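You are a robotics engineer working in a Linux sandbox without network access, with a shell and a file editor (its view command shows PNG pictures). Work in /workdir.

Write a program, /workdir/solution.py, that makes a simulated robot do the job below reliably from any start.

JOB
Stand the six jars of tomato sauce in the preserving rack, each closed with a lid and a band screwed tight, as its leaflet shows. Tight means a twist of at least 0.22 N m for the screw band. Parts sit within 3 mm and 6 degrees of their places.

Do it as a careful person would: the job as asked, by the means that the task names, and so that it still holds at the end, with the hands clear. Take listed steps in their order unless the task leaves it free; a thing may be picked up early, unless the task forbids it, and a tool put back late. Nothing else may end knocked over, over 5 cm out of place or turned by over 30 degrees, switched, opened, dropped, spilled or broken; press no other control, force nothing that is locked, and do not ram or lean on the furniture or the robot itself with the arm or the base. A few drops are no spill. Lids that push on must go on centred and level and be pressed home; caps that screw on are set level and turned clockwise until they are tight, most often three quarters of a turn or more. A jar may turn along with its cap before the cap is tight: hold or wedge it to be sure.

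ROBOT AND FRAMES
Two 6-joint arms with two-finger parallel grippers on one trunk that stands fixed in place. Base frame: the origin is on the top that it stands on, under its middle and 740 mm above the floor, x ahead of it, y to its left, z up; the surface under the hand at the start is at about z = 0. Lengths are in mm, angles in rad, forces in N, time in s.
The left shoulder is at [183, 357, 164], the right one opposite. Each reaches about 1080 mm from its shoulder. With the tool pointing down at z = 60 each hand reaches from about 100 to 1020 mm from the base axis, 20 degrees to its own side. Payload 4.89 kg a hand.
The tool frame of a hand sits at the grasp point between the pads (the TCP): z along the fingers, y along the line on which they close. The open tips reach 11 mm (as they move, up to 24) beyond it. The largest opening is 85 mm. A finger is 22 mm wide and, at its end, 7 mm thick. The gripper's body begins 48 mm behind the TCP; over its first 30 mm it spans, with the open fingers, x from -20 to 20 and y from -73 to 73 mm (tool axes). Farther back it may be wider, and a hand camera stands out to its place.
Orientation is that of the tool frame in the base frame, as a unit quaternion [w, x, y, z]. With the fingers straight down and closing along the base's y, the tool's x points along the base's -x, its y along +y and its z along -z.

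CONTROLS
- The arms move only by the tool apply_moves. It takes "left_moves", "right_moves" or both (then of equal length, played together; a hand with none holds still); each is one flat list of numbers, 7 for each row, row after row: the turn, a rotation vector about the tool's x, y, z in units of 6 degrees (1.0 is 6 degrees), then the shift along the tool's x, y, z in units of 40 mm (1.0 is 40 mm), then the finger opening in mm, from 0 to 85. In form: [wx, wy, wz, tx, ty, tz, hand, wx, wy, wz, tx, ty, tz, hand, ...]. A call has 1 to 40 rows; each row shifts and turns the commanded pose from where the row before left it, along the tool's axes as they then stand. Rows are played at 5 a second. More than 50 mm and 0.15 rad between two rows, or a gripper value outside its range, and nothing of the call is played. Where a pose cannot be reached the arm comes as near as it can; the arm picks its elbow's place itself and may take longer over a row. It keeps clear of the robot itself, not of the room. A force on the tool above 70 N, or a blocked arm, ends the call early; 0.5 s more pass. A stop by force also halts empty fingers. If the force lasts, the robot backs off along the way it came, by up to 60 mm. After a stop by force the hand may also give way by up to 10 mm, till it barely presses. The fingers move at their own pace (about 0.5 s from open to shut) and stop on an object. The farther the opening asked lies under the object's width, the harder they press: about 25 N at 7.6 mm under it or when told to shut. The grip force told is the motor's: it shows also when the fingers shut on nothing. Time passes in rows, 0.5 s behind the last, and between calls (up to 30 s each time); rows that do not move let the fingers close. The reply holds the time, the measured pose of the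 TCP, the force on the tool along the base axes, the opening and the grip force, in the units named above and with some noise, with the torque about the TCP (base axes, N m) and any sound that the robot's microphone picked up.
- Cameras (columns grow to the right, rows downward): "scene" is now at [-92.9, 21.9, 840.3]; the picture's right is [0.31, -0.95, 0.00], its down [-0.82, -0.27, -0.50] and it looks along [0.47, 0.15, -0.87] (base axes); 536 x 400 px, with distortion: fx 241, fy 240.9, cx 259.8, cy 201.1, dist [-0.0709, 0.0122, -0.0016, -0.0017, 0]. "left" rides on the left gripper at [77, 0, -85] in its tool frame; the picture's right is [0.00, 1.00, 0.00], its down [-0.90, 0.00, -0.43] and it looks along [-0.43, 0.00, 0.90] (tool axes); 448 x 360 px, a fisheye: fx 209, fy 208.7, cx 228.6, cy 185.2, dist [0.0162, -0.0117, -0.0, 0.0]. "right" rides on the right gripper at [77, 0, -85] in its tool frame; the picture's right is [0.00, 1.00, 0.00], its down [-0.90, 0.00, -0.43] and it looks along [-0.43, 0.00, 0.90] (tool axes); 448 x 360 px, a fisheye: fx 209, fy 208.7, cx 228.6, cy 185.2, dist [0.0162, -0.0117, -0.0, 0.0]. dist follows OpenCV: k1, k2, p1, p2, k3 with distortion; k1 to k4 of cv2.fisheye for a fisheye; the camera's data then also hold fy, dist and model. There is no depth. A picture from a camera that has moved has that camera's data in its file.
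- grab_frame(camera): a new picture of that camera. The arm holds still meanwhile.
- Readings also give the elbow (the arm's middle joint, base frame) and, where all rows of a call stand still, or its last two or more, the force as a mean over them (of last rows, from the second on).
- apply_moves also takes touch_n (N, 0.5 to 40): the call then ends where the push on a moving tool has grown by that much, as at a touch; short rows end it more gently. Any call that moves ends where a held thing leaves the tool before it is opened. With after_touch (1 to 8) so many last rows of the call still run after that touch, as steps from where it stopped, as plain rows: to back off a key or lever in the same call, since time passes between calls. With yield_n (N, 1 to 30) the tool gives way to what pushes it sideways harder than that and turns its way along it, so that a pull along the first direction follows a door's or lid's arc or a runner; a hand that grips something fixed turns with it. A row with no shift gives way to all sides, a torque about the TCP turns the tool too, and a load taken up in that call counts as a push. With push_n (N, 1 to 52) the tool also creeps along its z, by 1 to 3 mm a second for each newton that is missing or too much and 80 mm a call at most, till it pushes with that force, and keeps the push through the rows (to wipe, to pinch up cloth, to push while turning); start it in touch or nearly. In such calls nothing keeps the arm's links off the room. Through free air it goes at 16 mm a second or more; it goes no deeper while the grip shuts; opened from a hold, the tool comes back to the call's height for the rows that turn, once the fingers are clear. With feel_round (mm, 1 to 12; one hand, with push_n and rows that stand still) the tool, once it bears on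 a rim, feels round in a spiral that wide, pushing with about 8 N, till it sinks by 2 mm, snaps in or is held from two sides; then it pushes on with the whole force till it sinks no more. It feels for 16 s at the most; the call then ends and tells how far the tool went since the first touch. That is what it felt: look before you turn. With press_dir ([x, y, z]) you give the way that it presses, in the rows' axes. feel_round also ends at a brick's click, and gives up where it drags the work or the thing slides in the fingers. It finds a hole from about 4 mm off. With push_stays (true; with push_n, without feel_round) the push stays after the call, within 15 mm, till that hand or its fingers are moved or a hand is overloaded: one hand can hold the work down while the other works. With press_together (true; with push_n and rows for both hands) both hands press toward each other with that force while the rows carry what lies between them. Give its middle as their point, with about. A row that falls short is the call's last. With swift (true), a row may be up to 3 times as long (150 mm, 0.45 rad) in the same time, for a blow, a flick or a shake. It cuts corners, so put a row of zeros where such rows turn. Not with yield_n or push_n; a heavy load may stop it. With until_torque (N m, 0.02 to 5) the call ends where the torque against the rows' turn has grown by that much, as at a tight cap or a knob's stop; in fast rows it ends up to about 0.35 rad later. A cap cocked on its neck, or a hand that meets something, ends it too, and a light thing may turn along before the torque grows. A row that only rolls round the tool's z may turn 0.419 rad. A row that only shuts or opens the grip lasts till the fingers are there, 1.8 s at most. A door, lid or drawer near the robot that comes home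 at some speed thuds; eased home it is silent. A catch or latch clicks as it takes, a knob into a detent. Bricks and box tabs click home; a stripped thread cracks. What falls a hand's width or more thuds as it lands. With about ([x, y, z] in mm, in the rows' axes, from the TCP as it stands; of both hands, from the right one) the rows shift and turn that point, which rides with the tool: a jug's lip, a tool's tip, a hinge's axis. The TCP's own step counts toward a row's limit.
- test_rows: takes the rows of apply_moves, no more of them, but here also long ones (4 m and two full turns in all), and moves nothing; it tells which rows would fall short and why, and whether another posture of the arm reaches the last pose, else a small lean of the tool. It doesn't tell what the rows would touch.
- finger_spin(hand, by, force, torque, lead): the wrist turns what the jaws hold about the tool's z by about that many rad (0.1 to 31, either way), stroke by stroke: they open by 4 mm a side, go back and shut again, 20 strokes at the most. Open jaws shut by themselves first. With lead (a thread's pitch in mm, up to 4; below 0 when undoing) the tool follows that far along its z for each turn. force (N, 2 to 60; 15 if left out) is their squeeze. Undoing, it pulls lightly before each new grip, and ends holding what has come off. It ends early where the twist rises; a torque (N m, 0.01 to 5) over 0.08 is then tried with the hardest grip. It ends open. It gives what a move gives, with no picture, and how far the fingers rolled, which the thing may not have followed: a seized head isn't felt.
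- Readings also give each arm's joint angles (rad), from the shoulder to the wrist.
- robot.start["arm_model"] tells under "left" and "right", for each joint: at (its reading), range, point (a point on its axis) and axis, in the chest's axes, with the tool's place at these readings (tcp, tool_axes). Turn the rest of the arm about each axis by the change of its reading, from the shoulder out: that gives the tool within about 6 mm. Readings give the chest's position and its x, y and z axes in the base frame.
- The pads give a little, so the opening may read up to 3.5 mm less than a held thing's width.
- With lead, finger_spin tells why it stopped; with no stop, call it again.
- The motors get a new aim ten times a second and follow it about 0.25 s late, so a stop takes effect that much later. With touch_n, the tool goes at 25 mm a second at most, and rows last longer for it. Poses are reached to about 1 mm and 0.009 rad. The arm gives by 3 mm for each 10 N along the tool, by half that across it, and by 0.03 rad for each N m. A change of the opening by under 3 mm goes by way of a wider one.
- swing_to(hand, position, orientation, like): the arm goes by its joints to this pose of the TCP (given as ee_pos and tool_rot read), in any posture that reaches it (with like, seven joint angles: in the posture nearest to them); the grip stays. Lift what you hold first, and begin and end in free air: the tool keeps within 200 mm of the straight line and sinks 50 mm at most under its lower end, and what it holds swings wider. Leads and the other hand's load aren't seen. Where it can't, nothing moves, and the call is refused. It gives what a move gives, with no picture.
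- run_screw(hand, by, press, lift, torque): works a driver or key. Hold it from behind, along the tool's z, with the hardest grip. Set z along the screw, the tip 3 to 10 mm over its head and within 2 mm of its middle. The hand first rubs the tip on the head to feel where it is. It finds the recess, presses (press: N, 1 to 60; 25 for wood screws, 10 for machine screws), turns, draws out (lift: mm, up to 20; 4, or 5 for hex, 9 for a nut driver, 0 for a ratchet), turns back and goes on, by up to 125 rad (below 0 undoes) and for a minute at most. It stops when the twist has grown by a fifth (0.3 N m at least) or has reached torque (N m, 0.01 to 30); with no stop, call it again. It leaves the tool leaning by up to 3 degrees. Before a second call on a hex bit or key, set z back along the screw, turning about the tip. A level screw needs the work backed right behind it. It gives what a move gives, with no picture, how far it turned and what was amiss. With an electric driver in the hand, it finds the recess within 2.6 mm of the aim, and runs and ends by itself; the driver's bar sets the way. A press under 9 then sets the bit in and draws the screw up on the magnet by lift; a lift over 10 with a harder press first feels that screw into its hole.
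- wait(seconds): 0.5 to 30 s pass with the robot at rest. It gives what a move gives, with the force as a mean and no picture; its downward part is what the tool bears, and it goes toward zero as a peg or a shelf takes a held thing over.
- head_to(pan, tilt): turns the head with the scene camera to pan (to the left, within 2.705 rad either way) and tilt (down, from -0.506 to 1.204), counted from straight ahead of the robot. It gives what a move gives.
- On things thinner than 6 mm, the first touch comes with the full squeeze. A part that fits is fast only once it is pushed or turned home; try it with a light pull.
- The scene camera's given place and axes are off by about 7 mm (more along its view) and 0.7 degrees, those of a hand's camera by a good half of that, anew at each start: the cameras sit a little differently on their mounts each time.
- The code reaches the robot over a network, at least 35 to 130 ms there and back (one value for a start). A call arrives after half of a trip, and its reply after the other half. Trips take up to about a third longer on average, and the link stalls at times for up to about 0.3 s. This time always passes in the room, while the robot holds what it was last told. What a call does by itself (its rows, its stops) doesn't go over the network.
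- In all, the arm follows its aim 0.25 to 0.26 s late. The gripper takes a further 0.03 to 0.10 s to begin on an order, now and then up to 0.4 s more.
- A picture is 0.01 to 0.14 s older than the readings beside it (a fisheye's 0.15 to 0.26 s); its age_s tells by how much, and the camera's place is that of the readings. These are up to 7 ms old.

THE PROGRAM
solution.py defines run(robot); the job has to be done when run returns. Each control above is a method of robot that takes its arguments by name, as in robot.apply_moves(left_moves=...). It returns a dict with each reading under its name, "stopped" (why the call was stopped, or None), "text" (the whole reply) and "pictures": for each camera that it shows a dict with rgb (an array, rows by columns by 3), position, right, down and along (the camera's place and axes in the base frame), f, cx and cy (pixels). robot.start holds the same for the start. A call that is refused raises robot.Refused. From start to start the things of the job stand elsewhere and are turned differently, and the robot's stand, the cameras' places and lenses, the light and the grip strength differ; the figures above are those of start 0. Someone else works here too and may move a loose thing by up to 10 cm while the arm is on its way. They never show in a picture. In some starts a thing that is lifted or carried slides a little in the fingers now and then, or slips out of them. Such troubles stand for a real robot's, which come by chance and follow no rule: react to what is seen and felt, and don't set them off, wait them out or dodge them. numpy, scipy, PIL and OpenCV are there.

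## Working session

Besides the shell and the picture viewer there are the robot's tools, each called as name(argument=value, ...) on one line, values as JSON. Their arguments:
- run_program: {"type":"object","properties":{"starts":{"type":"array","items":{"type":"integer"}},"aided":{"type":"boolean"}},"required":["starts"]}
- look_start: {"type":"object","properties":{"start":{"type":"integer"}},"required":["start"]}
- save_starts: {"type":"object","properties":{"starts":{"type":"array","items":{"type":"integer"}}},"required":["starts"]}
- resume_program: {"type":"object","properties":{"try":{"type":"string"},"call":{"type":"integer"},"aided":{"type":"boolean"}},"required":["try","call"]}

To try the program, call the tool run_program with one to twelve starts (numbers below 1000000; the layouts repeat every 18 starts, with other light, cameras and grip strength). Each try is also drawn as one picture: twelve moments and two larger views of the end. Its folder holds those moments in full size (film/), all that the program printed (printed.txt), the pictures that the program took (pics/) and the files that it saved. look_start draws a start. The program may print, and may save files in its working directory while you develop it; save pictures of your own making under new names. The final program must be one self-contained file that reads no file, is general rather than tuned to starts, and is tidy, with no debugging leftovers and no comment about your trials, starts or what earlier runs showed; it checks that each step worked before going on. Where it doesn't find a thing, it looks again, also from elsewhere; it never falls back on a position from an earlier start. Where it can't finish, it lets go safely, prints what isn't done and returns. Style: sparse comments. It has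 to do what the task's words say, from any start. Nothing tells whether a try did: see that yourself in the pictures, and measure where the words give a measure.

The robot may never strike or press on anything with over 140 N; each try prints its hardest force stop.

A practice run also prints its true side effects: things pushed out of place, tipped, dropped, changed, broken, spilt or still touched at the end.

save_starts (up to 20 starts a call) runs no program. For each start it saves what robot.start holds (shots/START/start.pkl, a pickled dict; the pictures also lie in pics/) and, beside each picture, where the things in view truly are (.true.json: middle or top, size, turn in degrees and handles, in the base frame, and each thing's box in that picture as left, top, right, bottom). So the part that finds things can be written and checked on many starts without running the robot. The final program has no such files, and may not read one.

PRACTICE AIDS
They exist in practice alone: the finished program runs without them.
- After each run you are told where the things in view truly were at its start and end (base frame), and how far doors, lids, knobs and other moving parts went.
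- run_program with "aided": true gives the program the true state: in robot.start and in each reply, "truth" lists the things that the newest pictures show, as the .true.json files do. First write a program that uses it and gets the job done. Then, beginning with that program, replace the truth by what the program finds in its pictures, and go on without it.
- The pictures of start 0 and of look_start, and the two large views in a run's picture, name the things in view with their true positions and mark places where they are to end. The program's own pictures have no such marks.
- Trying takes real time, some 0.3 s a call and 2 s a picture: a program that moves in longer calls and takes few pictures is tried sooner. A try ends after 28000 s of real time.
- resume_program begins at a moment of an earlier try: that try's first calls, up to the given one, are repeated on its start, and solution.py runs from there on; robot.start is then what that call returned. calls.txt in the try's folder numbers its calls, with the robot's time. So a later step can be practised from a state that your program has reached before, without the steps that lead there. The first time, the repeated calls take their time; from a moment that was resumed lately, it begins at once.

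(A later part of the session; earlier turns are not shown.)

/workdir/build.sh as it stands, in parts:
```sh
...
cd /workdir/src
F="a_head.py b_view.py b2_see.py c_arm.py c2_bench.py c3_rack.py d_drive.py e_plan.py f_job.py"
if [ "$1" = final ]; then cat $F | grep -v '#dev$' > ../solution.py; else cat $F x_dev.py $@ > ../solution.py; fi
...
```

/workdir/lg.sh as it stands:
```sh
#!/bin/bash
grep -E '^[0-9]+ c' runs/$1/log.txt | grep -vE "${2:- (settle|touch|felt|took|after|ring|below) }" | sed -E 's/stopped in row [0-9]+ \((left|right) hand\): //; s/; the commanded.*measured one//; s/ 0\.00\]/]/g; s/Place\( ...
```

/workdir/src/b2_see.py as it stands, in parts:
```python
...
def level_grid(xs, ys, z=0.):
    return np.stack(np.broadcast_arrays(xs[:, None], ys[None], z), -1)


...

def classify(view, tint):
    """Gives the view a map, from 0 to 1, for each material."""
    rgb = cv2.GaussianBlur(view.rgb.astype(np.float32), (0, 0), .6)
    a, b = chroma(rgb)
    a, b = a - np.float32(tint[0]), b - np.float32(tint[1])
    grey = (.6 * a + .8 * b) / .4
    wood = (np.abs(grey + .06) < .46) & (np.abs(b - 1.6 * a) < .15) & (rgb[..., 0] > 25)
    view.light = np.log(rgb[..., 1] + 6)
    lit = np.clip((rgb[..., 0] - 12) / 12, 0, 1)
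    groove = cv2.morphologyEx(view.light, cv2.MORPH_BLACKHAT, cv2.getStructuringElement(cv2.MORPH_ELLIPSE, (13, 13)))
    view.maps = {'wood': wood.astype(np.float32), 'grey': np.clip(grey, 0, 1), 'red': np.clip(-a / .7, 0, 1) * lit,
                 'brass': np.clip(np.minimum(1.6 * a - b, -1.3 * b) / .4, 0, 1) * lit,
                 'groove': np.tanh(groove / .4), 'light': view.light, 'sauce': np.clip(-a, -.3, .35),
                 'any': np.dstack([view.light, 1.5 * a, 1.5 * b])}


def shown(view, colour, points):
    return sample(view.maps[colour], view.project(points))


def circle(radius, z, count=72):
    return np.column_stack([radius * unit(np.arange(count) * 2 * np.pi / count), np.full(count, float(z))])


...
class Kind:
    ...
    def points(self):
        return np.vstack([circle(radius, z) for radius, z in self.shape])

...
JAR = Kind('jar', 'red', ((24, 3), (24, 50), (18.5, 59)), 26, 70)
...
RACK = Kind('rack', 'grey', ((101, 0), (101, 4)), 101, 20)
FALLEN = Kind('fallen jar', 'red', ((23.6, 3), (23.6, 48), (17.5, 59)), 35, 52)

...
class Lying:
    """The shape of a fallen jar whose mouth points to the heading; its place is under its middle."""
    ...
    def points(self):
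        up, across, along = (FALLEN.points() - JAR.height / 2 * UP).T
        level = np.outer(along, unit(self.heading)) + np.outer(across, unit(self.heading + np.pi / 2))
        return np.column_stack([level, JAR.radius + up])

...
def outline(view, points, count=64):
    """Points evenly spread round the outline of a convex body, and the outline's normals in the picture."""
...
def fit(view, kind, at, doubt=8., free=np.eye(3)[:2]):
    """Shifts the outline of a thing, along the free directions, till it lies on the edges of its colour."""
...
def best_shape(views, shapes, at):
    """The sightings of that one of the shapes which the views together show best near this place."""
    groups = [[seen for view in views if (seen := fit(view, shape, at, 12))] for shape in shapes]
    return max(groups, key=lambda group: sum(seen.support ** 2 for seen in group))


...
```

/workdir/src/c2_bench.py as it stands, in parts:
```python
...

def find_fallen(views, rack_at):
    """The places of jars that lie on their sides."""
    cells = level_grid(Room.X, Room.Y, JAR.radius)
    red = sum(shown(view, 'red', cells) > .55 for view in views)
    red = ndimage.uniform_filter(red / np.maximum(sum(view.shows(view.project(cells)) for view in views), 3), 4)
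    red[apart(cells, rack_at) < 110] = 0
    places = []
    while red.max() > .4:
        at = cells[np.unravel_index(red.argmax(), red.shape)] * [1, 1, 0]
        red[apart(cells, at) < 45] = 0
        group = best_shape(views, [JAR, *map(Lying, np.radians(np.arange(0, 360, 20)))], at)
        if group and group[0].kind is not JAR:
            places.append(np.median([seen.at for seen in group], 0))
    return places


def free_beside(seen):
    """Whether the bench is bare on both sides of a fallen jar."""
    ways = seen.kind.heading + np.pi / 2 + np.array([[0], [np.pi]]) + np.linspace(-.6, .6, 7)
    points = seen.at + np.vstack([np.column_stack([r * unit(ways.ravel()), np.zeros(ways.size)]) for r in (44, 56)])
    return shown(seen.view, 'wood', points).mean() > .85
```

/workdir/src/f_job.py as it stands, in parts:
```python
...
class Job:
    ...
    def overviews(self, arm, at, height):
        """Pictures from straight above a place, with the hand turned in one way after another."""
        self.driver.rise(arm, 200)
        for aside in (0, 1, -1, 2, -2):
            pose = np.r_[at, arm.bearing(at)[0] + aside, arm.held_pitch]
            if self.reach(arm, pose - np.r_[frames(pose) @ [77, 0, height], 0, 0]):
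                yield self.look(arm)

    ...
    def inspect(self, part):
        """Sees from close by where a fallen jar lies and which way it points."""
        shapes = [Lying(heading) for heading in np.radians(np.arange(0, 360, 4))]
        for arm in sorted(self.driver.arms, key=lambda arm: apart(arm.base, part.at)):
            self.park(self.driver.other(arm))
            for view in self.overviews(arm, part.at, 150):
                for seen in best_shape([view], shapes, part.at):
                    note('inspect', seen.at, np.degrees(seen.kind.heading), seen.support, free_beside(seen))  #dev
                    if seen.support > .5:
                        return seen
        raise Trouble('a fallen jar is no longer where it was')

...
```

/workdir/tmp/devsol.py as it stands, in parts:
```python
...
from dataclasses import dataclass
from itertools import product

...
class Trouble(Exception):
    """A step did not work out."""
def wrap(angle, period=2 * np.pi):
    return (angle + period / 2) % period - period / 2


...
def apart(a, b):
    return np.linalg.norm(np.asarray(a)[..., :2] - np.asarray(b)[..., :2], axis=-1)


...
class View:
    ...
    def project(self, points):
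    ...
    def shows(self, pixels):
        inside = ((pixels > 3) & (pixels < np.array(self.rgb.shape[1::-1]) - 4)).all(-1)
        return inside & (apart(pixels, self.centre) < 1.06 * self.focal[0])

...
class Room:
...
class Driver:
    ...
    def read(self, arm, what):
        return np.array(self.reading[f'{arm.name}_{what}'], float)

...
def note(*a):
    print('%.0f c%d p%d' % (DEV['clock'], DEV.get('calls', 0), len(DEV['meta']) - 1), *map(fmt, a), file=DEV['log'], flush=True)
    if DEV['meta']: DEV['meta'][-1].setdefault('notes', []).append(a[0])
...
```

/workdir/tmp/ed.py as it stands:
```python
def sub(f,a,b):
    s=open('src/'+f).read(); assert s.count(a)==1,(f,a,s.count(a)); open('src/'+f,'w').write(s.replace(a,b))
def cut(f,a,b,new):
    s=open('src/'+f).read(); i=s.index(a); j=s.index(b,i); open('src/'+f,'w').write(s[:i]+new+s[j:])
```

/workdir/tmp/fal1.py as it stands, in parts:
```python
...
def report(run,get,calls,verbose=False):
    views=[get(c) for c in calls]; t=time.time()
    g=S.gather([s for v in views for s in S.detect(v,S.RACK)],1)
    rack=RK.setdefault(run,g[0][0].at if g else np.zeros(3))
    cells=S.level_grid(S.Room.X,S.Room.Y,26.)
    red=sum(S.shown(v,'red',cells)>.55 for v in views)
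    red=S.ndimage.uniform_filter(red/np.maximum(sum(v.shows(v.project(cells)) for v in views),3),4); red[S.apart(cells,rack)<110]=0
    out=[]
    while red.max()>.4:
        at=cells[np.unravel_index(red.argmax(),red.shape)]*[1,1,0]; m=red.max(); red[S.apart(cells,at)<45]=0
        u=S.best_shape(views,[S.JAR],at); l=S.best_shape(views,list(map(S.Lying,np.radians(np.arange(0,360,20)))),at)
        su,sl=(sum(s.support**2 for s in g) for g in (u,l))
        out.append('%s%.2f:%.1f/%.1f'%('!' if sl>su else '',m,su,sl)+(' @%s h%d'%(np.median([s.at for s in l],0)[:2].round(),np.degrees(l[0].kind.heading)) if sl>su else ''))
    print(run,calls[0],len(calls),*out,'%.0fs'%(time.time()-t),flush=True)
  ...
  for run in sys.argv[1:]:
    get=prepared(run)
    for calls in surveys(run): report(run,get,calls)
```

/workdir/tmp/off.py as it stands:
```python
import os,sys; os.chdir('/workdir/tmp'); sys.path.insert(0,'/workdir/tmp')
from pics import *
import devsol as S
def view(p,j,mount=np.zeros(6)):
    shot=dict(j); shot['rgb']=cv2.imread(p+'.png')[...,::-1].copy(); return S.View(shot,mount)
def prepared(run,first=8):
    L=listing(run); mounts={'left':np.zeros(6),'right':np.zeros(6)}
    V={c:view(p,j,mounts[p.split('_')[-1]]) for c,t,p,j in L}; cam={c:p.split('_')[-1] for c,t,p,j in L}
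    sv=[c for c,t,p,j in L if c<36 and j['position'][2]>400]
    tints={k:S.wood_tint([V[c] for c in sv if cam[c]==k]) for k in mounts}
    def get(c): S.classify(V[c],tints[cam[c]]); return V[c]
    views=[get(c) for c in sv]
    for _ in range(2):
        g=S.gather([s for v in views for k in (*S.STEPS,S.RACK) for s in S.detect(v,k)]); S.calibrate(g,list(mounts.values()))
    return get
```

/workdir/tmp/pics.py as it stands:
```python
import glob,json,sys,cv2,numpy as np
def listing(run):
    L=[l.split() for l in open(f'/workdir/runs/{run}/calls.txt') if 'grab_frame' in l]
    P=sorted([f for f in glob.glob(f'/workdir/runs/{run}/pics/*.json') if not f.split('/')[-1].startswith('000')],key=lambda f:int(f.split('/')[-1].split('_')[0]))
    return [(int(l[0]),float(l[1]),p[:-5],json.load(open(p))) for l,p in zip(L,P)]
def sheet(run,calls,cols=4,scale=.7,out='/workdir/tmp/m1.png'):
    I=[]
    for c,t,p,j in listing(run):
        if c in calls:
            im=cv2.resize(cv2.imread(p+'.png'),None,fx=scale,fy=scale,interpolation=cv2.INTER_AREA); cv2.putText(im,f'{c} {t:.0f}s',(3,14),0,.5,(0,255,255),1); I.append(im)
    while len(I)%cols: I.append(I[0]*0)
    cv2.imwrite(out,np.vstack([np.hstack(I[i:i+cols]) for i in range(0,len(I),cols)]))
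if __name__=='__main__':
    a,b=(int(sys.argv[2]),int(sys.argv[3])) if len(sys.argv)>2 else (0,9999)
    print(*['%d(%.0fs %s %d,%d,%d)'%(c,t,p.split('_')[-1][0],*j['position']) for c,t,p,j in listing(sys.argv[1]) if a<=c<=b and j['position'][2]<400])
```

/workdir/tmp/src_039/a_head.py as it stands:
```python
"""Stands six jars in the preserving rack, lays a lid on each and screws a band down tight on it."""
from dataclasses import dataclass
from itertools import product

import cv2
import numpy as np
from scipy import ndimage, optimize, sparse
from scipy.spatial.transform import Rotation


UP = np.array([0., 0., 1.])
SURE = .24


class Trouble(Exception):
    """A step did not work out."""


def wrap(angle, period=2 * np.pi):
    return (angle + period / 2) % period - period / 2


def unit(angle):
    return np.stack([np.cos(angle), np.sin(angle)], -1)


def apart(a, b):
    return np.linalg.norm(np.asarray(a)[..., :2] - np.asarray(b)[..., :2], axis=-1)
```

run_program(starts=[66,73,76])

```text
start 66: the program ran to its end; ended at 205 s after 149 calls; force stops 0; side effects: none; picture: runs/044_start66/film.png
truly, at the start (base frame, mm): preserving rack middle [311.0, 36.0, 52.0], turned -99.0 degrees; sauce jar middle [218.0, 204.0, 35.0], turned -65.0 degrees; jar lid middle [234.0, -331.0, 8.0], turned 46.0 degrees; sauce jar middle [85.0, 271.0, 35.0], turned 145.0 degrees; jar lid middle [147.0, -130.0, 8.0], turned 154.0 degrees; sauce jar middle [415.0, 401.0, 35.0], turned 134.0 degrees; jar lid middle [299.0, -117.0, 8.0], turned -92.0 degrees; sauce jar middle [299.0, 498.0, 35.0], turned 177.0 degrees; jar lid middle [567.0, -244.0, 8.0], turned 129.0 degrees; sauce jar middle [324.0, 217.0, 35.0], turned 157.0 degrees; jar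 lid middle [274.0, -257.0, 8.0], turned -80.0 degrees; sauce jar middle [399.0, 298.0, 35.0], turned 81.0 degrees; jar lid middle [529.0, -172.0, 8.0], turned 84.0 degrees; screw band middle [257.0, 337.0, 11.0], turned 12.0 degrees; screw band middle [97.0, 218.0, 11.0], turned -65.0 degrees; screw band middle [435.0, 492.0, 11.0], turned -37.0 degrees
truly, at the end (base frame, mm): preserving rack middle [311.0, 36.0, 52.0], turned -99.0 degrees; sauce jar middle [218.0, 204.0, 35.0], turned -65.0 degrees; jar lid middle [234.0, -331.0, 8.0], turned 46.0 degrees; sauce jar middle [85.0, 271.0, 35.0], turned 145.0 degrees; jar lid middle [147.0, -130.0, 8.0], turned 154.0 degrees; sauce jar middle [415.0, 401.0, 35.0], turned 134.0 degrees; jar lid middle [299.0, -117.0, 8.0], turned -92.0 degrees; sauce jar middle [299.0, 498.0, 35.0], turned 177.0 degrees; jar lid middle [567.0, -244.0, 8.0], turned 129.0 degrees; sauce jar middle [526.0, 268.0, 26.0], turned 19.0 degrees; jar lid middle [274.0, -257.0, 8.0], turned -80.0 degrees; sauce jar middle [399.0, 298.0, 35.0], turned 81.0 degrees; jar lid middle [529.0, -172.0, 8.0], turned 84.0 degrees; screw band middle [257.0, 337.0, 11.0], turned 12.0 degrees; screw band middle [97.0, 218.0, 11.0], turned -65.0 degrees; screw band middle [435.0, 492.0, 11.0], turned -37.0 degrees

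start 73: the program ran to its end; ended at 160 s after 112 calls; force stops 0; side effects: none; picture: runs/044_start73/film.png
truly, at the start (base frame, mm): preserving rack middle [187.0, 215.0, 52.0], turned 35.0 degrees; sauce jar middle [275.0, 440.0, 35.0], turned -90.0 degrees; jar lid middle [381.0, 239.0, 8.0], turned -155.0 degrees; sauce jar middle [323.0, 559.0, 35.0], turned -32.0 degrees; jar lid middle [399.0, -145.0, 8.0], turned -96.0 degrees; sauce jar middle [407.0, 97.0, 35.0], turned 10.0 degrees; jar lid middle [499.0, 106.0, 8.0], turned -156.0 degrees; sauce jar middle [231.0, 606.0, 35.0], turned 178.0 degrees; jar lid middle [281.0, 5.0, 8.0], turned -54.0 degrees; sauce jar middle [224.0, 520.0, 35.0], turned -114.0 degrees; jar lid middle [501.0, 246.0, 8.0], turned 6.0 degrees; sauce jar middle [619.0, 557.0, 35.0], turned -8.0 degrees; jar lid middle [405.0, 19.0, 8.0], turned -38.0 degrees; screw band middle [411.0, 341.0, 11.0], turned 154.0 degrees; screw band middle [371.0, 668.0, 11.0], turned -47.0 degrees; screw band middle [519.0, 545.0, 11.0], turned -123.0 degrees
truly, at the end (base frame, mm): preserving rack middle [187.0, 215.0, 52.0], turned 35.0 degrees; sauce jar middle [275.0, 440.0, 35.0], turned -90.0 degrees; jar lid middle [381.0, 239.0, 8.0], turned -155.0 degrees; sauce jar middle [340.0, 561.0, 35.0], turned -118.0 degrees; jar lid middle [399.0, -145.0, 8.0], turned -96.0 degrees; sauce jar middle [407.0, 97.0, 35.0], turned 10.0 degrees; jar lid middle [499.0, 106.0, 8.0], turned -156.0 degrees; sauce jar middle [231.0, 606.0, 35.0], turned 178.0 degrees; jar lid middle [281.0, 5.0, 8.0], turned -54.0 degrees; sauce jar middle [224.0, 520.0, 35.0], turned -114.0 degrees; jar lid middle [501.0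, 246.0, 8.0], turned 6.0 degrees; sauce jar middle [619.0, 557.0, 35.0], turned -8.0 degrees; jar lid middle [405.0, 19.0, 8.0], turned -38.0 degrees; screw band middle [411.0, 341.0, 11.0], turned 154.0 degrees; screw band middle [371.0, 668.0, 11.0], turned -47.0 degrees; screw band middle [519.0, 545.0, 11.0], turned -123.0 degrees

start 76: the program ran to its end; ended at 230 s after 169 calls; force stops 0; side effects: none; picture: runs/044_start76/film.png
truly, at the start (base frame, mm): preserving rack middle [272.0, 79.0, 52.0], turned -95.0 degrees; sauce jar middle [216.0, 250.0, 35.0], turned -67.0 degrees; jar lid middle [469.0, -209.0, 8.0], turned -90.0 degrees; sauce jar middle [346.0, 256.0, 35.0], turned -59.0 degrees; jar lid middle [233.0, -76.0, 8.0], turned -55.0 degrees; sauce jar middle [428.0, 223.0, 35.0], turned 3.0 degrees; jar lid middle [308.0, -74.0, 8.0], turned 108.0 degrees; sauce jar middle [310.0, 386.0, 35.0], turned -173.0 degrees; jar lid middle [127.0, -200.0, 8.0], turned 149.0 degrees; sauce jar middle [504.0, 383.0, 35.0], turned 103.0 degrees; jar lid middle [296.0, -270.0, 8.0], turned 111.0 degrees; sauce jar middle [422.0, 338.0, 35.0], turned -77.0 degrees; jar lid middle [420.0, -91.0, 8.0], turned 154.0 degrees; screw band middle [213.0, 434.0, 11.0], turned 104.0 degrees; screw band middle [106.0, 278.0, 11.0], turned 102.0 degrees; screw band middle [340.0, 510.0, 11.0], turned -39.0 degrees
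truly, at the end (base frame, mm): preserving rack middle [272.0, 79.0, 52.0], turned -95.0 degrees; sauce jar middle [216.0, 250.0, 35.0], turned -67.0 degrees; jar lid middle [469.0, -209.0, 8.0], turned -90.0 degrees; sauce jar middle [346.0, 256.0, 35.0], turned -59.0 degrees; jar lid middle [233.0, -76.0, 8.0], turned -55.0 degrees; sauce jar middle [428.0, 223.0, 35.0], turned 3.0 degrees; jar lid middle [308.0, -74.0, 8.0], turned 108.0 degrees; sauce jar middle [310.0, 386.0, 35.0], turned -173.0 degrees; jar lid middle [127.0, -200.0, 8.0], turned 149.0 degrees; sauce jar middle [504.0, 383.0, 35.0], turned 103.0 degrees; jar lid middle [296.0, -270.0, 8.0], turned 111.0 degrees; sauce jar middle [472.0, 511.0, 26.0], turned -120.0 degrees; jar lid middle [420.0, -91.0, 8.0], turned 154.0 degrees; screw band middle [213.0, 434.0, 11.0], turned 104.0 degrees; screw band middle [106.0, 278.0, 11.0], turned 102.0 degrees; screw band middle [340.0, 510.0, 11.0], turned -39.0 degrees
a fallen jar is no longer where it was; looking again
```

```bash
cd /workdir && for s in 66 73 76; do echo == $s; ./lg.sh 044_start$s 'settle|locate|survey|pick|last' | tail -22; done
```

```text
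== 66
61 c51 p9 took 52.1 41.6 [-1.70 0.30 1.30] [36.33 0.00 47.22]
70 c54 p9 touch T [325.60 207.30 35.00] [0.90 -0.30 0.10]
75 c57 p9 LAID [324.98 217.09 -0.00] 270.0 -0.785
126 c96 p18 inspect [320.85 231.70] 272.0 0.609 True
139 c104 p18 took 69.6 41.8 [-0.90 -0.30 -0.80] [0.64 0.00 26.40]
154 c112 p19 touch T [526.30 268.00 26.50] [0.10 -0.20 -1.70]
154 c112 p19 SHOVED [526.30 268.00 26.50 0.34 -0.00]
196 c147 p27 JARS (jar [217.84 204.37 -0.00]) (jar [414.92 402.21 -0.00]) (jar [298.75 498.23 -0.00]) (jar [85.39 271.11 -0.00]) (jar [398.66 298.05 -
== 73
65 c51 p9 took 51.6 21.9 [0.50 0.80] [35.15 -0.00 46.75]
74 c54 p9 touch T [327.60 551.80 34.50] [0.20 -0.10 -1.20]
79 c57 p9 LAID [323.03 558.87 -0.00] 300.0 -0.785
132 c96 p18 inspect [320.70 574.10] 300.0 0.812 True
132 c96 p18 stand up left 0 jar [332.44 553.76 34.49 2.09 -0.79]
141 c102 p18 took 51.6 21.6 [-0.20 0.50] [7.68 0.00 40.82]
152 c107 p18 touch T [346.40 567.00 59.30] [1.30 0.60 -0.10]
155 c109 p18 JARS (jar [407.56 97.17 -0.00]) (jar [275.98 440.57 -0.00]) (jar [223.97 519.88 -0.00]) (jar [618.99 555.89 -0.00]) (jar [232.16 605.62 -
== 76
63 c51 p9 took 51.4 30.7 [-0.90 -1.10 3.60] [36.73 0.00 48.30]
73 c54 p9 touch T [427.00 332.40 34.80] [-0.40 -0.40 0.40]
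78 c57 p9 LAID [422.37 339.27 -0.00] 300.0 -0.785
129 c96 p18 inspect [420.14 357.00] 300.0 0.797 True
129 c96 p18 stand up left 0 fallen jar [420.14 357.00 27.00 0.52]
138 c103 p18 took 69.8 31.2 [-0.60 -0.70 0.80] [-0.56 -0.00 27.00]
146 c108 p18 touch T [459.70 490.00 27.00] [-0.10 0.00 0.50]
154 c115 p19 inspect [471.59 510.92] 36 0.25 True
158 c119 p20 inspect [471.19 510.83] 32 0.266 True
163 c123 p21 inspect [462.83 515.45] 64 0.234 False
170 c127 p22 inspect [470.87 510.17] 36 0.219 True
178 c131 p23 inspect [472.46 509.06] 36 0.234 False
182 c133 p23 no room right [499.72 555.47 150.00 1.02] [-99.00]
182 c133 p23 no room right [425.97 559.09 150.00 2.02] [-99.00]
182 c133 p23 no room right [536.51 491.46 150.00 0.02] [-99.00]
182 c133 p23 no room right [383.08 498.99 150.00 3.02] [-99.00]
182 c133 p23 no room right [502.53 425.91 150.00 -0.98] [-99.00]
182 c133 p23 TROUBLE a fallen jar is no longer where it was
221 c167 p32 JARS (jar [215.67 249.87 -0.00]) (jar [346.50 255.69 -0.00]) (jar [427.78 222.91 -0.00]) (jar [310.38 386.34 -0.00]) (jar [504.44 383.92 
```

```bash
cd /workdir && grep JARS runs/044_start{66,76}/log.txt | cut -c1-330; cp solution.py tmp/devsol.py; python3 tmp/fal1.py 044_start66 044_start76 044_start73; python3 tmp/pics.py 044_start76 100 200; python3 -c "
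import sys; sys.path.insert(0,'tmp')
from pics import *
L=listing('044_start76'); c=[c for c,t,p,j in L if c>=110]
print(c); sheet('044_start76',c[:2]+c[-9:]+c[2:3],cols=4,scale=.8)
"
```

```text
runs/044_start66/log.txt:196 c147 p27 JARS (jar [217.84 204.37 -0.00]) (jar [414.92 402.21 -0.00]) (jar [298.75 498.23 -0.00]) (jar [85.39 271.11 -0.00]) (jar [398.66 298.05 -0.00])
runs/044_start76/log.txt:221 c167 p32 JARS (jar [215.67 249.87 -0.00]) (jar [346.50 255.69 -0.00]) (jar [427.78 222.91 -0.00]) (jar [310.38 386.34 -0.00]) (jar [504.44 383.92 -0.00])
044_start66 6 8 0.82:4.9/2.4 0.82:5.2/2.0 0.79:4.3/2.2 0.77:5.1/2.0 0.71:3.5/1.8 0.70:4.2/2.4 3s
044_start66 62 8 0.81:5.3/1.9 0.78:4.4/2.3 0.77:3.9/2.3 0.69:3.8/2.4 0.69:3.5/1.8 !0.47:1.6/2.0 @[320. 230.] h280 3s
044_start66 119 8 0.81:5.4/1.9 0.77:4.5/2.3 0.75:4.0/2.1 0.70:3.6/1.8 0.69:3.8/2.3 2s
044_start76 6 8 0.82:4.9/2.2 0.80:5.5/2.0 0.77:4.9/1.9 0.71:3.0/1.5 0.59:3.3/2.1 0.55:3.4/1.3 3s
044_start76 62 8 0.82:5.1/2.2 0.82:5.8/2.0 0.76:4.5/1.9 0.59:3.6/2.2 0.59:3.3/1.4 !0.49:1.0/3.8 @[420. 356.] h300 3s
044_start76 135 9 0.81:6.2/2.0 0.79:6.6/2.1 0.77:5.6/2.2 0.73:5.4/2.4 0.71:4.9/1.8 3s
044_start73 6 8 0.96:5.2/1.9 0.88:4.2/1.9 0.80:4.3/2.0 0.76:5.1/1.9 0.66:3.0/1.7 0.58:3.0/1.5 3s
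044_start73 62 8 0.93:5.4/1.8 0.90:4.6/2.2 0.78:4.2/1.9 0.69:5.5/1.8 0.62:3.2/1.6 !0.55:0.9/3.8 @[321. 573.] h300 3s
115(154s l 460,490,234) 119(158s l 457,489,233) 123(163s l 460,490,233) 127(170s l 459,489,233) 131(178s l 459,489,232)
[115, 119, 123, 127, 131, 135, 139, 143, 147, 151, 155, 159, 163, 167]
```

View /workdir/tmp/m1.png

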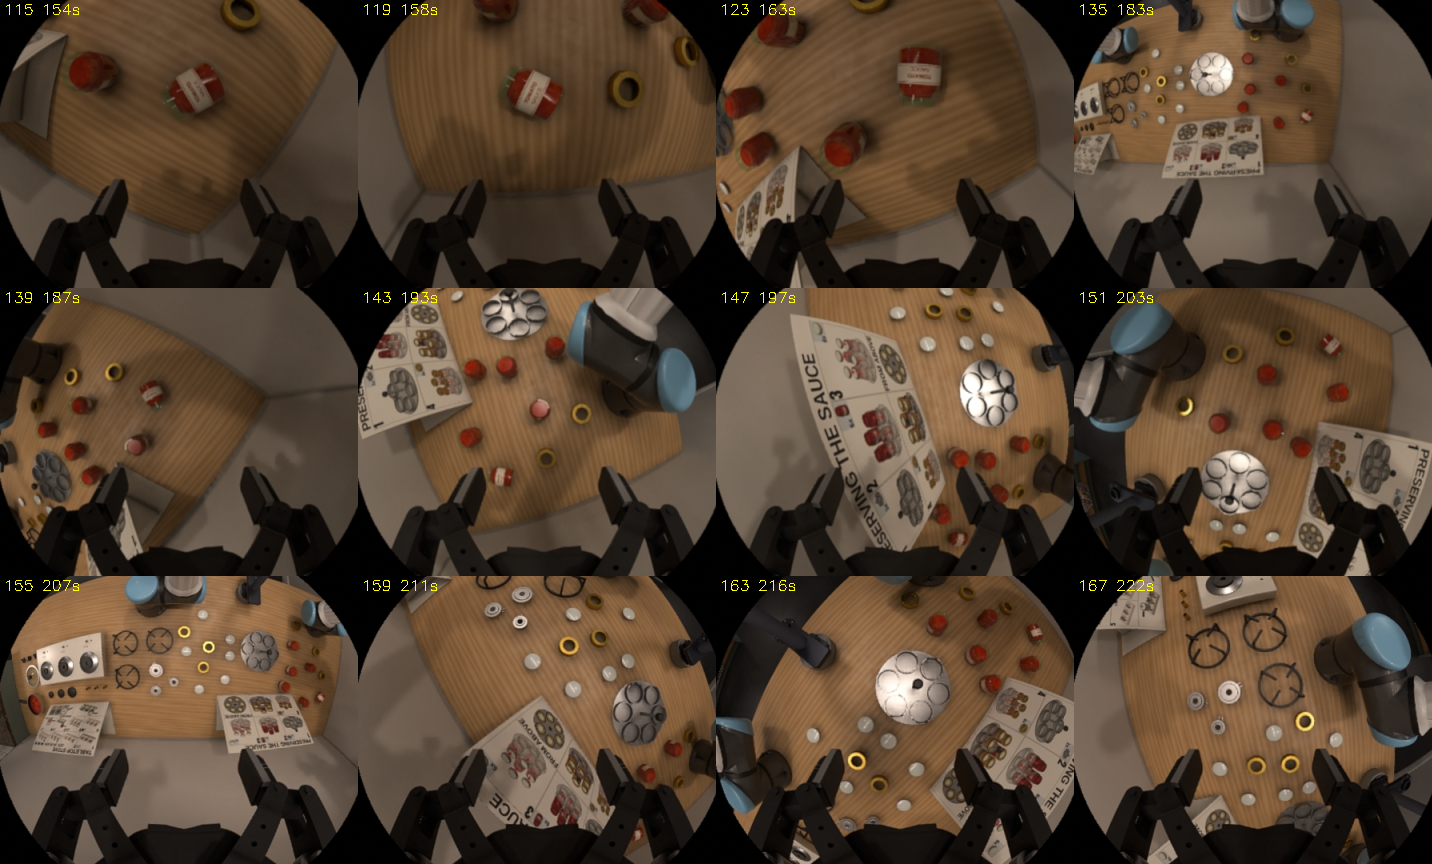

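```bash
cd /workdir && cat > tmp/e42.py <<'EOF'
import sys; sys.path.insert(0,'tmp')
from ed import *
sub('b2_see.py', "FALLEN = Kind('fallen jar', 'red',", "FALLEN = Kind('fallen jar', 'red and label',")
sub('b2_see.py', '''cv2.MORPH_BLACKHAT, cv2.getStructuringElement(cv2.MORPH_ELLIPSE, (13, 13)))''', '''cv2.MORPH_BLACKHAT, disc(6))''')
sub('b2_see.py', '''def classify(view, tint):''', '''def disc(radius):
    return cv2.getStructuringElement(cv2.MORPH_ELLIPSE, (2 * int(radius) + 1,) * 2)


def classify(view, tint):''')
cut('c2_bench.py', "def find_fallen(views, rack_at):", "def free_beside(seen):", '''def red_heaps(views):
    """The places where the views agree on something as red and as big as a jar, with its label filled in."""
    for view in views:
        bridge = disc(17 * view.focal[0] / (view.position[2] - FALLEN.height))
        view.maps[FALLEN.colour] = cv2.morphologyEx(view.maps['red'], cv2.MORPH_CLOSE, bridge)
    cells = level_grid(Room.X, Room.Y, JAR.radius)
    red = sum(shown(view, FALLEN.colour, cells) > .55 for view in views)
    looks = np.maximum(sum(view.shows(view.project(cells)) for view in views), min(len(views), 3))
    share = ndimage.gaussian_filter(red / looks, 1.3)
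    return cells[(share == ndimage.maximum_filter(share, 9)) & (share > .35)] * [1, 1, 0]


def find_fallen(views, rack_at):
    """The places of jars that lie on their sides."""
    shapes = [JAR, *map(Lying, np.radians(np.arange(0, 360, 20)))]
    groups = [best_shape(views, shapes, at) for at in red_heaps(views) if apart(at, rack_at) > 110]
    return [np.median([seen.at for seen in group], 0) for group in groups if group and group[0].kind is not JAR]


''')
sub('f_job.py', '''                for seen in best_shape([view], shapes, part.at):
''', '''                at = min(red_heaps([view]), key=lambda at: apart(at, part.at), default=part.at)
                for seen in best_shape([view], shapes, at):
''')
EOF
python3 tmp/e42.py && ./build.sh && cp solution.py tmp/devsol.py && python3 - <<'EOF'
s=open('/workdir/tmp/fal1.py').read()
i=s.index("    cells=S.level_grid"); j=s.index("        u=S.best_shape")
s=s[:i]+"""    out=[]; H=S.red_heaps(views); cells=S.level_grid(S.Room.X,S.Room.Y,26.)
    red=S.ndimage.gaussian_filter(sum(S.shown(v,S.FALLEN.colour,cells)>.55 for v in views)/np.maximum(sum(v.shows(v.project(cells)) for v in views),3),1.3)
    for at in H[S.apart(H,rack)>110]:
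        m=red[S.apart(cells,at)<1][0]
"""+s[j:]
s=s.replace("    get=prepared(run)\n","    try: get=prepared(run)\n    except Exception: continue\n")
open('/workdir/tmp/fal1.py','w').write(s)
EOF
cat > tmp/fal2.py <<'EOF'
import sys,time; sys.path.insert(0,'/workdir/tmp')
from off import *
I=[]
for run,calls,at0 in (('037_start84',(227,281,323,579,621,674),(526,269)),('044_start76',(96,115,119,123,127,131),None),('044_start66',(96,),None),('044_start73',(96,),None),('043_start84',(95,),None)):
  get=prepared(run); near=[c for c,t,p,j in listing(run)]
  for c in calls:
    v=get(min(near,key=lambda k:abs(k-c))); at=np.r_[at0 or v.position[:2],0.]; t=time.time()
    at=min(S.red_heaps([v]),key=lambda a:S.apart(a,at))
    H=np.arange(0,360,4); F=[S.fit(v,S.Lying(np.radians(h)),at,12) for h in H]; s=np.array([f.support if f else 0 for f in F]); k=s.argmax()
    opp=np.abs(S.wrap(H-H[k]-180,360))<40
    print(run[-2:],c,H[k],at[:2],F[k].at[:2].round(1),s[k].round(2),'opposite',s[opp].max().round(2),'near',s[(k+np.arange(-2,3))%len(H)].round(2),'%.1f'%(time.time()-t),S.free_beside(F[k]))
    im=cv2.resize(v.rgb[...,::-1],None,fx=3,fy=3); rim,_=S.outline(v,F[k].at+F[k].kind.points())
    for p in v.project(rim): cv2.circle(im,tuple(((p+.5)*3).astype(int)),1,(0,255,0),-1)
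    m=(v.project((F[k].at+[0,0,26])[None])[0]*3).astype(int); I.append(cv2.getRectSubPix(im,(280,280),tuple(map(float,m))))
cv2.imwrite('/workdir/tmp/m1.png',np.vstack([np.hstack(I[i:i+5]) for i in (0,5,10)]))
EOF
python3 tmp/fal1.py 044_start66 044_start76 044_start73 037_start84 & python3 tmp/fal2.py > tmp/f2.txt; wait; cat tmp/f2.txt
```

```text
044_start66 6 8 0.76:4.4/2.2 0.71:5.2/1.8 0.63:4.2/2.2 0.69:5.1/2.2 0.66:3.5/1.5 0.73:4.8/2.1 4s
044_start66 62 8 0.77:4.0/2.1 0.71:5.3/1.8 0.62:3.8/2.3 !0.74:1.6/2.3 @[321. 230.] h260 0.66:3.5/1.5 0.72:4.4/2.0 5s
044_start66 119 8 0.76:4.0/2.2 0.71:5.4/1.9 0.62:3.8/2.2 0.64:3.6/1.5 0.72:4.5/2.0 !0.65:0.7/1.8 @[526. 272.] h100 5s
044_start76 6 8 0.72:5.6/1.9 0.52:3.3/2.0 0.71:4.9/1.9 0.51:3.4/1.3 0.67:3.0/1.4 0.73:4.8/1.9 3s
044_start76 62 8 0.73:5.9/2.0 0.52:3.6/2.0 0.70:4.7/1.9 !0.75:1.0/3.8 @[420. 356.] h300 0.53:3.3/1.3 0.73:4.9/2.0 4s
044_start76 135 9 0.71:6.6/2.2 0.68:5.4/2.3 0.75:6.2/2.0 0.66:4.9/2.0 !0.76:1.3/3.0 @[473. 513.] h340 0.70:5.6/2.2 4s
044_start73 6 8 0.87:5.3/1.3 0.85:4.2/1.9 0.72:5.2/1.7 0.53:2.9/1.3 0.72:4.3/1.9 0.65:3.0/1.9 3s
044_start73 62 8 0.85:5.3/1.5 0.86:4.6/1.9 0.71:5.4/1.6 !0.62:1.0/3.7 @[321. 573.] h300 0.71:4.2/1.9 0.64:3.4/1.8 3s
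037_start84 6 8 0.74:4.0/2.1 0.71:5.5/2.0 0.61:3.4/2.1 0.71:5.4/2.5 0.61:4.0/1.6 0.70:4.6/2.0 3s
037_start84 140 8 0.74:3.9/2.1 0.62:3.6/2.2 0.69:4.6/2.4 2s
037_start84 195 8 0.75:3.7/1.8 0.62:3.9/2.4 !0.71:0.8/2.6 @[525. 270.] h280 2s
037_start84 244 9 0.66:3.9/2.0 0.64:4.8/2.5 !0.70:1.3/3.5 @[527. 269.] h300 2s
037_start84 286 9 0.67:4.0/2.1 0.63:4.9/2.8 !0.70:1.4/3.3 @[528. 268.] h300 2s
037_start84 333 9 0.63:3.6/1.8 0.69:3.9/1.9 !0.72:1.4/3.5 @[527. 268.] h300 2s
037_start84 433 9 !0.72:1.3/2.8 @[528. 268.] h300 1s
037_start84 475 9 !0.73:1.2/2.8 @[523. 280.] h119 1s
037_start84 517 9 !0.77:1.5/3.5 @[528. 269.] h300 1s
037_start84 559 9 !0.71:1.3/3.2 @[527. 269.] h300 1s
037_start84 600 5 !0.63:0.3/1.8 @[526. 269.] h300 0s
037_start84 637 9 !0.72:1.4/5.2 @[523. 271.] h280 1s
037_start84 691 9 !0.69:1.5/4.1 @[522. 267.] h280 1s
84 227 292 [520. 280.] [526.8 271.3] 0.59 opposite 0.52 near [0.5  0.58 0.59 0.39 0.33] 0.5 False
84 281 292 [520. 270.] [525.5 267.5] 0.58 opposite 0.52 near [0.38 0.52 0.58 0.53 0.39] 0.5 False
84 323 292 [530. 270.] [526.9 269.7] 0.75 opposite 0.5 near [0.38 0.55 0.75 0.44 0.3 ] 0.5 False
84 579 292 [520. 270.] [525.2 268.1] 0.56 opposite 0.39 near [0.34 0.48 0.56 0.45 0.38] 0.5 False
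84 621 292 [520. 280.] [525.9 269.9] 0.73 opposite 0.53 near [0.36 0.53 0.73 0.5  0.39] 0.5 False
84 674 280 [520. 280.] [524.2 271.6] 0.75 opposite 0.58 near [0.38 0.48 0.75 0.66 0.42] 0.5 False
76 96 300 [420. 360.] [420.1 357.2] 0.75 opposite 0.53 near [0.34 0.58 0.75 0.58 0.41] 0.6 True
76 115 152 [460. 520.] [464.8 515.9] 0.48 opposite 0.39 near [0.3  0.45 0.48 0.33 0.3 ] 0.6 True
76 119 328 [470. 510.] [471.8 510.9] 0.61 opposite 0.48 near [0.31 0.36 0.61 0.61 0.38] 0.5 True
76 123 328 [470. 510.] [473.5 511.1] 0.61 opposite 0.47 near [0.33 0.38 0.61 0.53 0.44] 0.4 True
76 127 328 [470. 510.] [471.7 509.8] 0.59 opposite 0.5 near [0.34 0.42 0.59 0.59 0.41] 0.5 True
76 131 328 [470. 510.] [473.4 510.1] 0.58 opposite 0.42 near [0.33 0.41 0.58 0.55 0.36] 0.4 True
66 96 272 [320. 240.] [320.6 231.8] 0.62 opposite 0.47 near [0.34 0.55 0.62 0.41 0.25] 0.4 True
73 96 300 [320. 580.] [320.7 574.2] 0.8 opposite 0.61 near [0.42 0.61 0.8  0.55 0.34] 0.4 True
84 95 268 [330. 240.] [330.4 232.7] 0.77 opposite 0.62 near [0.39 0.44 0.77 0.7  0.41] 0.5 True
```

View /workdir/tmp/m1.png

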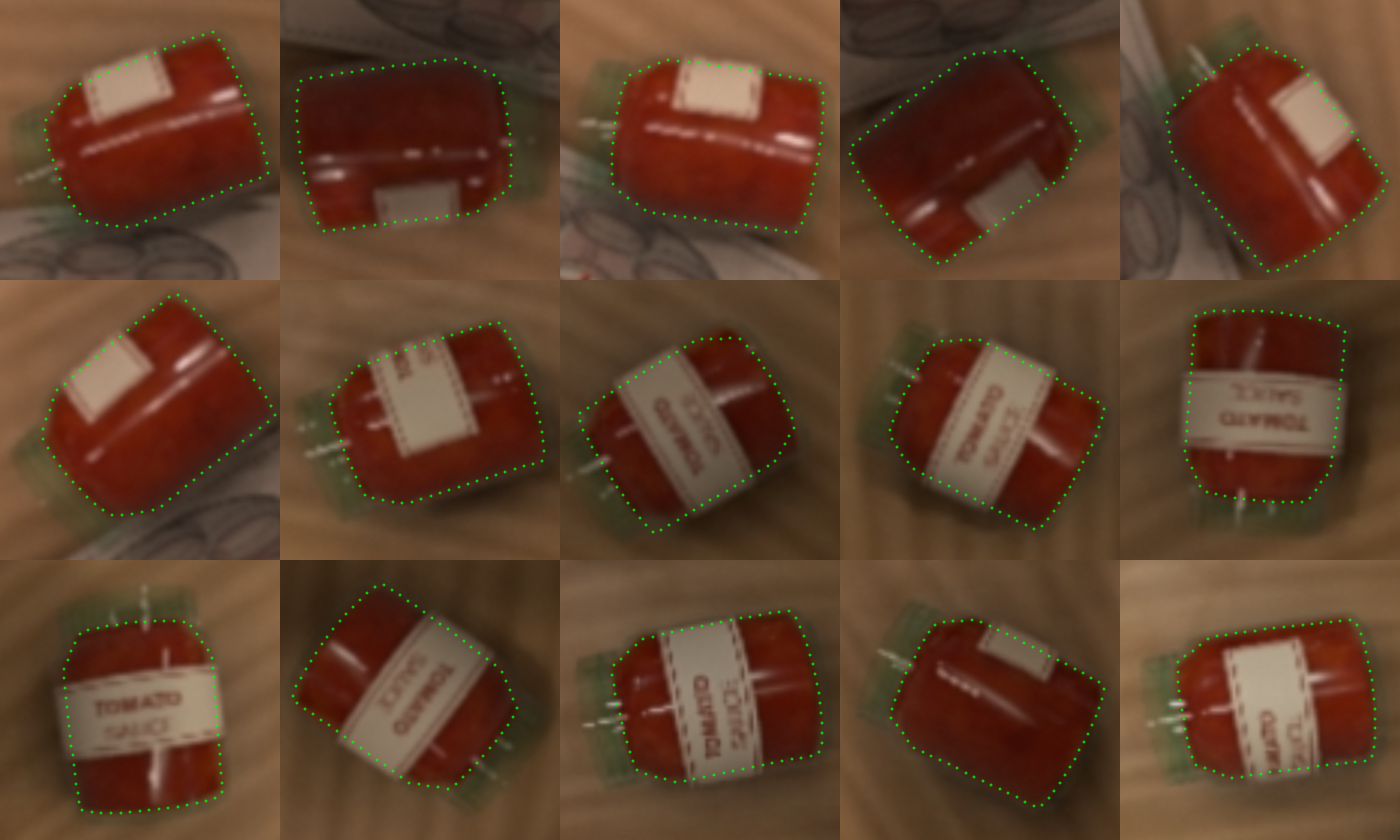

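```bash
cd /workdir && cat > tmp/e43.py <<'EOF'
import sys; sys.path.insert(0,'tmp')
from ed import *
sub('a_head.py', "from itertools import product", "from itertools import islice, product")
sub('c2_bench.py', "(share > .35)", "(share > .45)")
cut('f_job.py', "            for view in self.overviews(arm, part.at, 150):", "        raise Trouble('a fallen jar is no longer", '''            if views := list(islice(self.overviews(arm, part.at, 150), 3)):
                at = min(red_heaps(views), key=lambda at: apart(at, part.at), default=part.at)
                group = best_shape(views, shapes, at)
                note('inspect', *[(seen.at, np.degrees(seen.kind.heading), seen.support, free_beside(seen)) for seen in group[-1:]], [seen.support for seen in group])  #dev
                if apart(at, part.at) < 70 and sum(seen.support for seen in group) > .45 * len(views):
                    return group[-1]
''')
EOF
python3 tmp/e43.py && ./build.sh && cp solution.py tmp/devsol.py && ./build.sh x_base.py x_exp.py && (python3 tmp/fal1.py $(ls runs | grep '^037\|^031\|^030' | grep -v 84$) > tmp/f1.txt 2>&1 &)
```

```text
(no output)
```

run_program(starts=[66,76,79,85])

```text
start 66: the program ran to its end; ended at 285 s after 210 calls; force stops 0; side effects: none; picture: runs/045_start66/film.png
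truly, at the start (base frame, mm): preserving rack middle [311.0, 36.0, 52.0], turned -99.0 degrees; sauce jar middle [218.0, 204.0, 35.0], turned -65.0 degrees; jar lid middle [234.0, -331.0, 8.0], turned 46.0 degrees; sauce jar middle [85.0, 271.0, 35.0], turned 145.0 degrees; jar lid middle [147.0, -130.0, 8.0], turned 154.0 degrees; sauce jar middle [415.0, 401.0, 35.0], turned 134.0 degrees; jar lid middle [299.0, -117.0, 8.0], turned -92.0 degrees; sauce jar middle [299.0, 498.0, 35.0], turned 177.0 degrees; jar lid middle [567.0, -244.0, 8.0], turned 129.0 degrees; sauce jar middle [324.0, 217.0, 35.0], turned 157.0 degrees; jar lid middle [274.0, -257.0, 8.0], turned -80.0 degrees; sauce jar middle [399.0, 298.0, 35.0], turned 81.0 degrees; jar lid middle [529.0, -172.0, 8.0], turned 84.0 degrees; screw band middle [257.0, 337.0, 11.0], turned 12.0 degrees; screw band middle [97.0, 218.0, 11.0], turned -65.0 degrees; screw band middle [435.0, 492.0, 11.0], turned -37.0 degrees
truly, at the end (base frame, mm): preserving rack middle [311.0, 36.0, 52.0], turned -99.0 degrees; sauce jar middle [218.0, 204.0, 35.0], turned -65.0 degrees; jar lid middle [234.0, -331.0, 8.0], turned 46.0 degrees; sauce jar middle [85.0, 271.0, 35.0], turned 145.0 degrees; jar lid middle [147.0, -130.0, 8.0], turned 154.0 degrees; sauce jar middle [415.0, 401.0, 35.0], turned 134.0 degrees; jar lid middle [299.0, -117.0, 8.0], turned -92.0 degrees; sauce jar middle [299.0, 498.0, 35.0], turned 177.0 degrees; jar lid middle [567.0, -244.0, 8.0], turned 129.0 degrees; sauce jar middle [459.0, 190.0, 35.0], turned -109.0 degrees; jar lid middle [274.0, -257.0, 8.0], turned -80.0 degrees; sauce jar middle [399.0, 298.0, 35.0], turned 81.0 degrees; jar lid middle [529.0, -172.0, 8.0],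 turned 84.0 degrees; screw band middle [257.0, 337.0, 11.0], turned 12.0 degrees; screw band middle [97.0, 218.0, 11.0], turned -65.0 degrees; screw band middle [435.0, 492.0, 11.0], turned -37.0 degrees

start 76: the program ran to its end; ended at 212 s after 147 calls; force stops 0; side effects: none; picture: runs/045_start76/film.png
truly, at the start (base frame, mm): preserving rack middle [272.0, 79.0, 52.0], turned -95.0 degrees; sauce jar middle [216.0, 250.0, 35.0], turned -67.0 degrees; jar lid middle [469.0, -209.0, 8.0], turned -90.0 degrees; sauce jar middle [346.0, 256.0, 35.0], turned -59.0 degrees; jar lid middle [233.0, -76.0, 8.0], turned -55.0 degrees; sauce jar middle [428.0, 223.0, 35.0], turned 3.0 degrees; jar lid middle [308.0, -74.0, 8.0], turned 108.0 degrees; sauce jar middle [310.0, 386.0, 35.0], turned -173.0 degrees; jar lid middle [127.0, -200.0, 8.0], turned 149.0 degrees; sauce jar middle [504.0, 383.0, 35.0], turned 103.0 degrees; jar lid middle [296.0, -270.0, 8.0], turned 111.0 degrees; sauce jar middle [422.0, 338.0, 35.0], turned -77.0 degrees; jar lid middle [420.0, -91.0, 8.0], turned 154.0 degrees; screw band middle [213.0, 434.0, 11.0], turned 104.0 degrees; screw band middle [106.0, 278.0, 11.0], turned 102.0 degrees; screw band middle [340.0, 510.0, 11.0], turned -39.0 degrees
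truly, at the end (base frame, mm): preserving rack middle [272.0, 79.0, 52.0], turned -95.0 degrees; sauce jar middle [216.0, 250.0, 35.0], turned -67.0 degrees; jar lid middle [469.0, -209.0, 8.0], turned -90.0 degrees; sauce jar middle [346.0, 256.0, 35.0], turned -59.0 degrees; jar lid middle [233.0, -76.0, 8.0], turned -55.0 degrees; sauce jar middle [428.0, 223.0, 35.0], turned 3.0 degrees; jar lid middle [308.0, -74.0, 8.0], turned 108.0 degrees; sauce jar middle [310.0, 386.0, 35.0], turned -173.0 degrees; jar lid middle [127.0, -200.0, 8.0], turned 149.0 degrees; sauce jar middle [504.0, 383.0, 35.0], turned 103.0 degrees; jar lid middle [296.0, -270.0, 8.0], turned 111.0 degrees; sauce jar middle [460.0, 490.0, 35.0], turned -64.0 degrees; jar lid middle [420.0, -91.0, 8.0], turned 154.0 degrees; screw band middle [213.0, 434.0, 11.0], turned 104.0 degrees; screw band middle [106.0, 278.0, 11.0], turned 102.0 degrees; screw band middle [340.0, 510.0, 11.0], turned -39.0 degrees

start 79: the program ran to its end; ended at 174 s after 119 calls; force stops 0; side effects: none; picture: runs/045_start79/film.png
truly, at the start (base frame, mm): preserving rack middle [304.0, 143.0, 52.0], turned -81.0 degrees; sauce jar middle [358.0, 313.0, 35.0], turned -107.0 degrees; jar lid middle [314.0, -211.0, 8.0], turned -15.0 degrees; sauce jar middle [106.0, 221.0, 35.0], turned 22.0 degrees; jar lid middle [259.0, -127.0, 8.0], turned -147.0 degrees; sauce jar middle [445.0, 388.0, 35.0], turned -118.0 degrees; jar lid middle [120.0, 39.0, 8.0], turned 92.0 degrees; sauce jar middle [442.0, 598.0, 35.0], turned -5.0 degrees; jar lid middle [302.0, -49.0, 8.0], turned -4.0 degrees; sauce jar middle [240.0, 588.0, 35.0], turned 58.0 degrees; jar lid middle [352.0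, -114.0, 8.0], turned 94.0 degrees; sauce jar middle [494.0, 513.0, 35.0], turned 177.0 degrees; jar lid middle [445.0, -29.0, 8.0], turned 163.0 degrees; screw band middle [346.0, 401.0, 11.0], turned 130.0 degrees; screw band middle [350.0, 501.0, 11.0], turned -69.0 degrees; screw band middle [199.0, 400.0, 11.0], turned 103.0 degrees
truly, at the end (base frame, mm): preserving rack middle [304.0, 143.0, 52.0], turned -81.0 degrees; sauce jar middle [358.0, 313.0, 35.0], turned -107.0 degrees; jar lid middle [314.0, -211.0, 8.0], turned -15.0 degrees; sauce jar middle [106.0, 221.0, 35.0], turned 22.0 degrees; jar lid middle [259.0, -127.0, 8.0], turned -147.0 degrees; sauce jar middle [461.0, 400.0, 35.0], turned 86.0 degrees; jar lid middle [120.0, 39.0, 8.0], turned 92.0 degrees; sauce jar middle [442.0, 598.0, 35.0], turned -5.0 degrees; jar lid middle [302.0, -49.0, 8.0], turned -4.0 degrees; sauce jar middle [240.0, 588.0, 35.0], turned 58.0 degrees; jar lid middle [352.0, -114.0, 8.0], turned 94.0 degrees; sauce jar middle [494.0, 513.0, 35.0], turned 177.0 degrees; jar lid middle [445.0, -29.0, 8.0], turned 163.0 degrees; screw band middle [346.0, 401.0, 11.0], turned 130.0 degrees; screw band middle [350.0, 501.0, 11.0], turned -69.0 degrees; screw band middle [199.0, 400.0, 11.0], turned 103.0 degrees

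start 85: the program ran to its end; ended at 177 s after 121 calls; force stops 0; side effects: none; picture: runs/045_start85/film.png
truly, at the start (base frame, mm): preserving rack middle [367.0, 249.0, 52.0], turned -94.0 degrees; sauce jar middle [194.0, 344.0, 35.0], turned -98.0 degrees; jar lid middle [190.0, -24.0, 8.0], turned -15.0 degrees; sauce jar middle [312.0, 426.0, 35.0], turned -53.0 degrees; jar lid middle [232.0, 73.0, 8.0], turned -78.0 degrees; sauce jar middle [312.0, 554.0, 35.0], turned -73.0 degrees; jar lid middle [449.0, 87.0, 8.0], turned -90.0 degrees; sauce jar middle [476.0, 413.0, 35.0], turned -177.0 degrees; jar lid middle [576.0, -35.0, 8.0], turned 133.0 degrees; sauce jar middle [158.0, 486.0, 35.0], turned -24.0 degrees; jar lid middle [104.0, -65.0, 8.0], turned 178.0 degrees; sauce jar middle [443.0, 523.0, 35.0], turned -62.0 degrees; jar lid middle [466.0, 17.0, 8.0], turned 105.0 degrees; screw band middle [482.0, 644.0, 11.0], turned 7.0 degrees; screw band middle [387.0, 649.0, 11.0], turned 3.0 degrees; screw band middle [536.0, 563.0, 11.0], turned 158.0 degrees
truly, at the end (base frame, mm): preserving rack middle [367.0, 249.0, 52.0], turned -94.0 degrees; sauce jar middle [194.0, 344.0, 35.0], turned -98.0 degrees; jar lid middle [190.0, -24.0, 8.0], turned -15.0 degrees; sauce jar middle [312.0, 426.0, 35.0], turned -53.0 degrees; jar lid middle [232.0, 73.0, 8.0], turned -78.0 degrees; sauce jar middle [312.0, 554.0, 35.0], turned -73.0 degrees; jar lid middle [449.0, 87.0, 8.0], turned -90.0 degrees; sauce jar middle [476.0, 413.0, 35.0], turned -177.0 degrees; jar lid middle [576.0, -35.0, 8.0], turned 133.0 degrees; sauce jar middle [158.0, 486.0, 35.0], turned -24.0 degrees; jar lid middle [104.0, -65.0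, 8.0], turned 178.0 degrees; sauce jar middle [429.0, 519.0, 35.0], turned 151.0 degrees; jar lid middle [466.0, 17.0, 8.0], turned 105.0 degrees; screw band middle [482.0, 644.0, 11.0], turned 7.0 degrees; screw band middle [387.0, 649.0, 11.0], turned 3.0 degrees; screw band middle [536.0, 563.0, 11.0], turned 158.0 degrees
```

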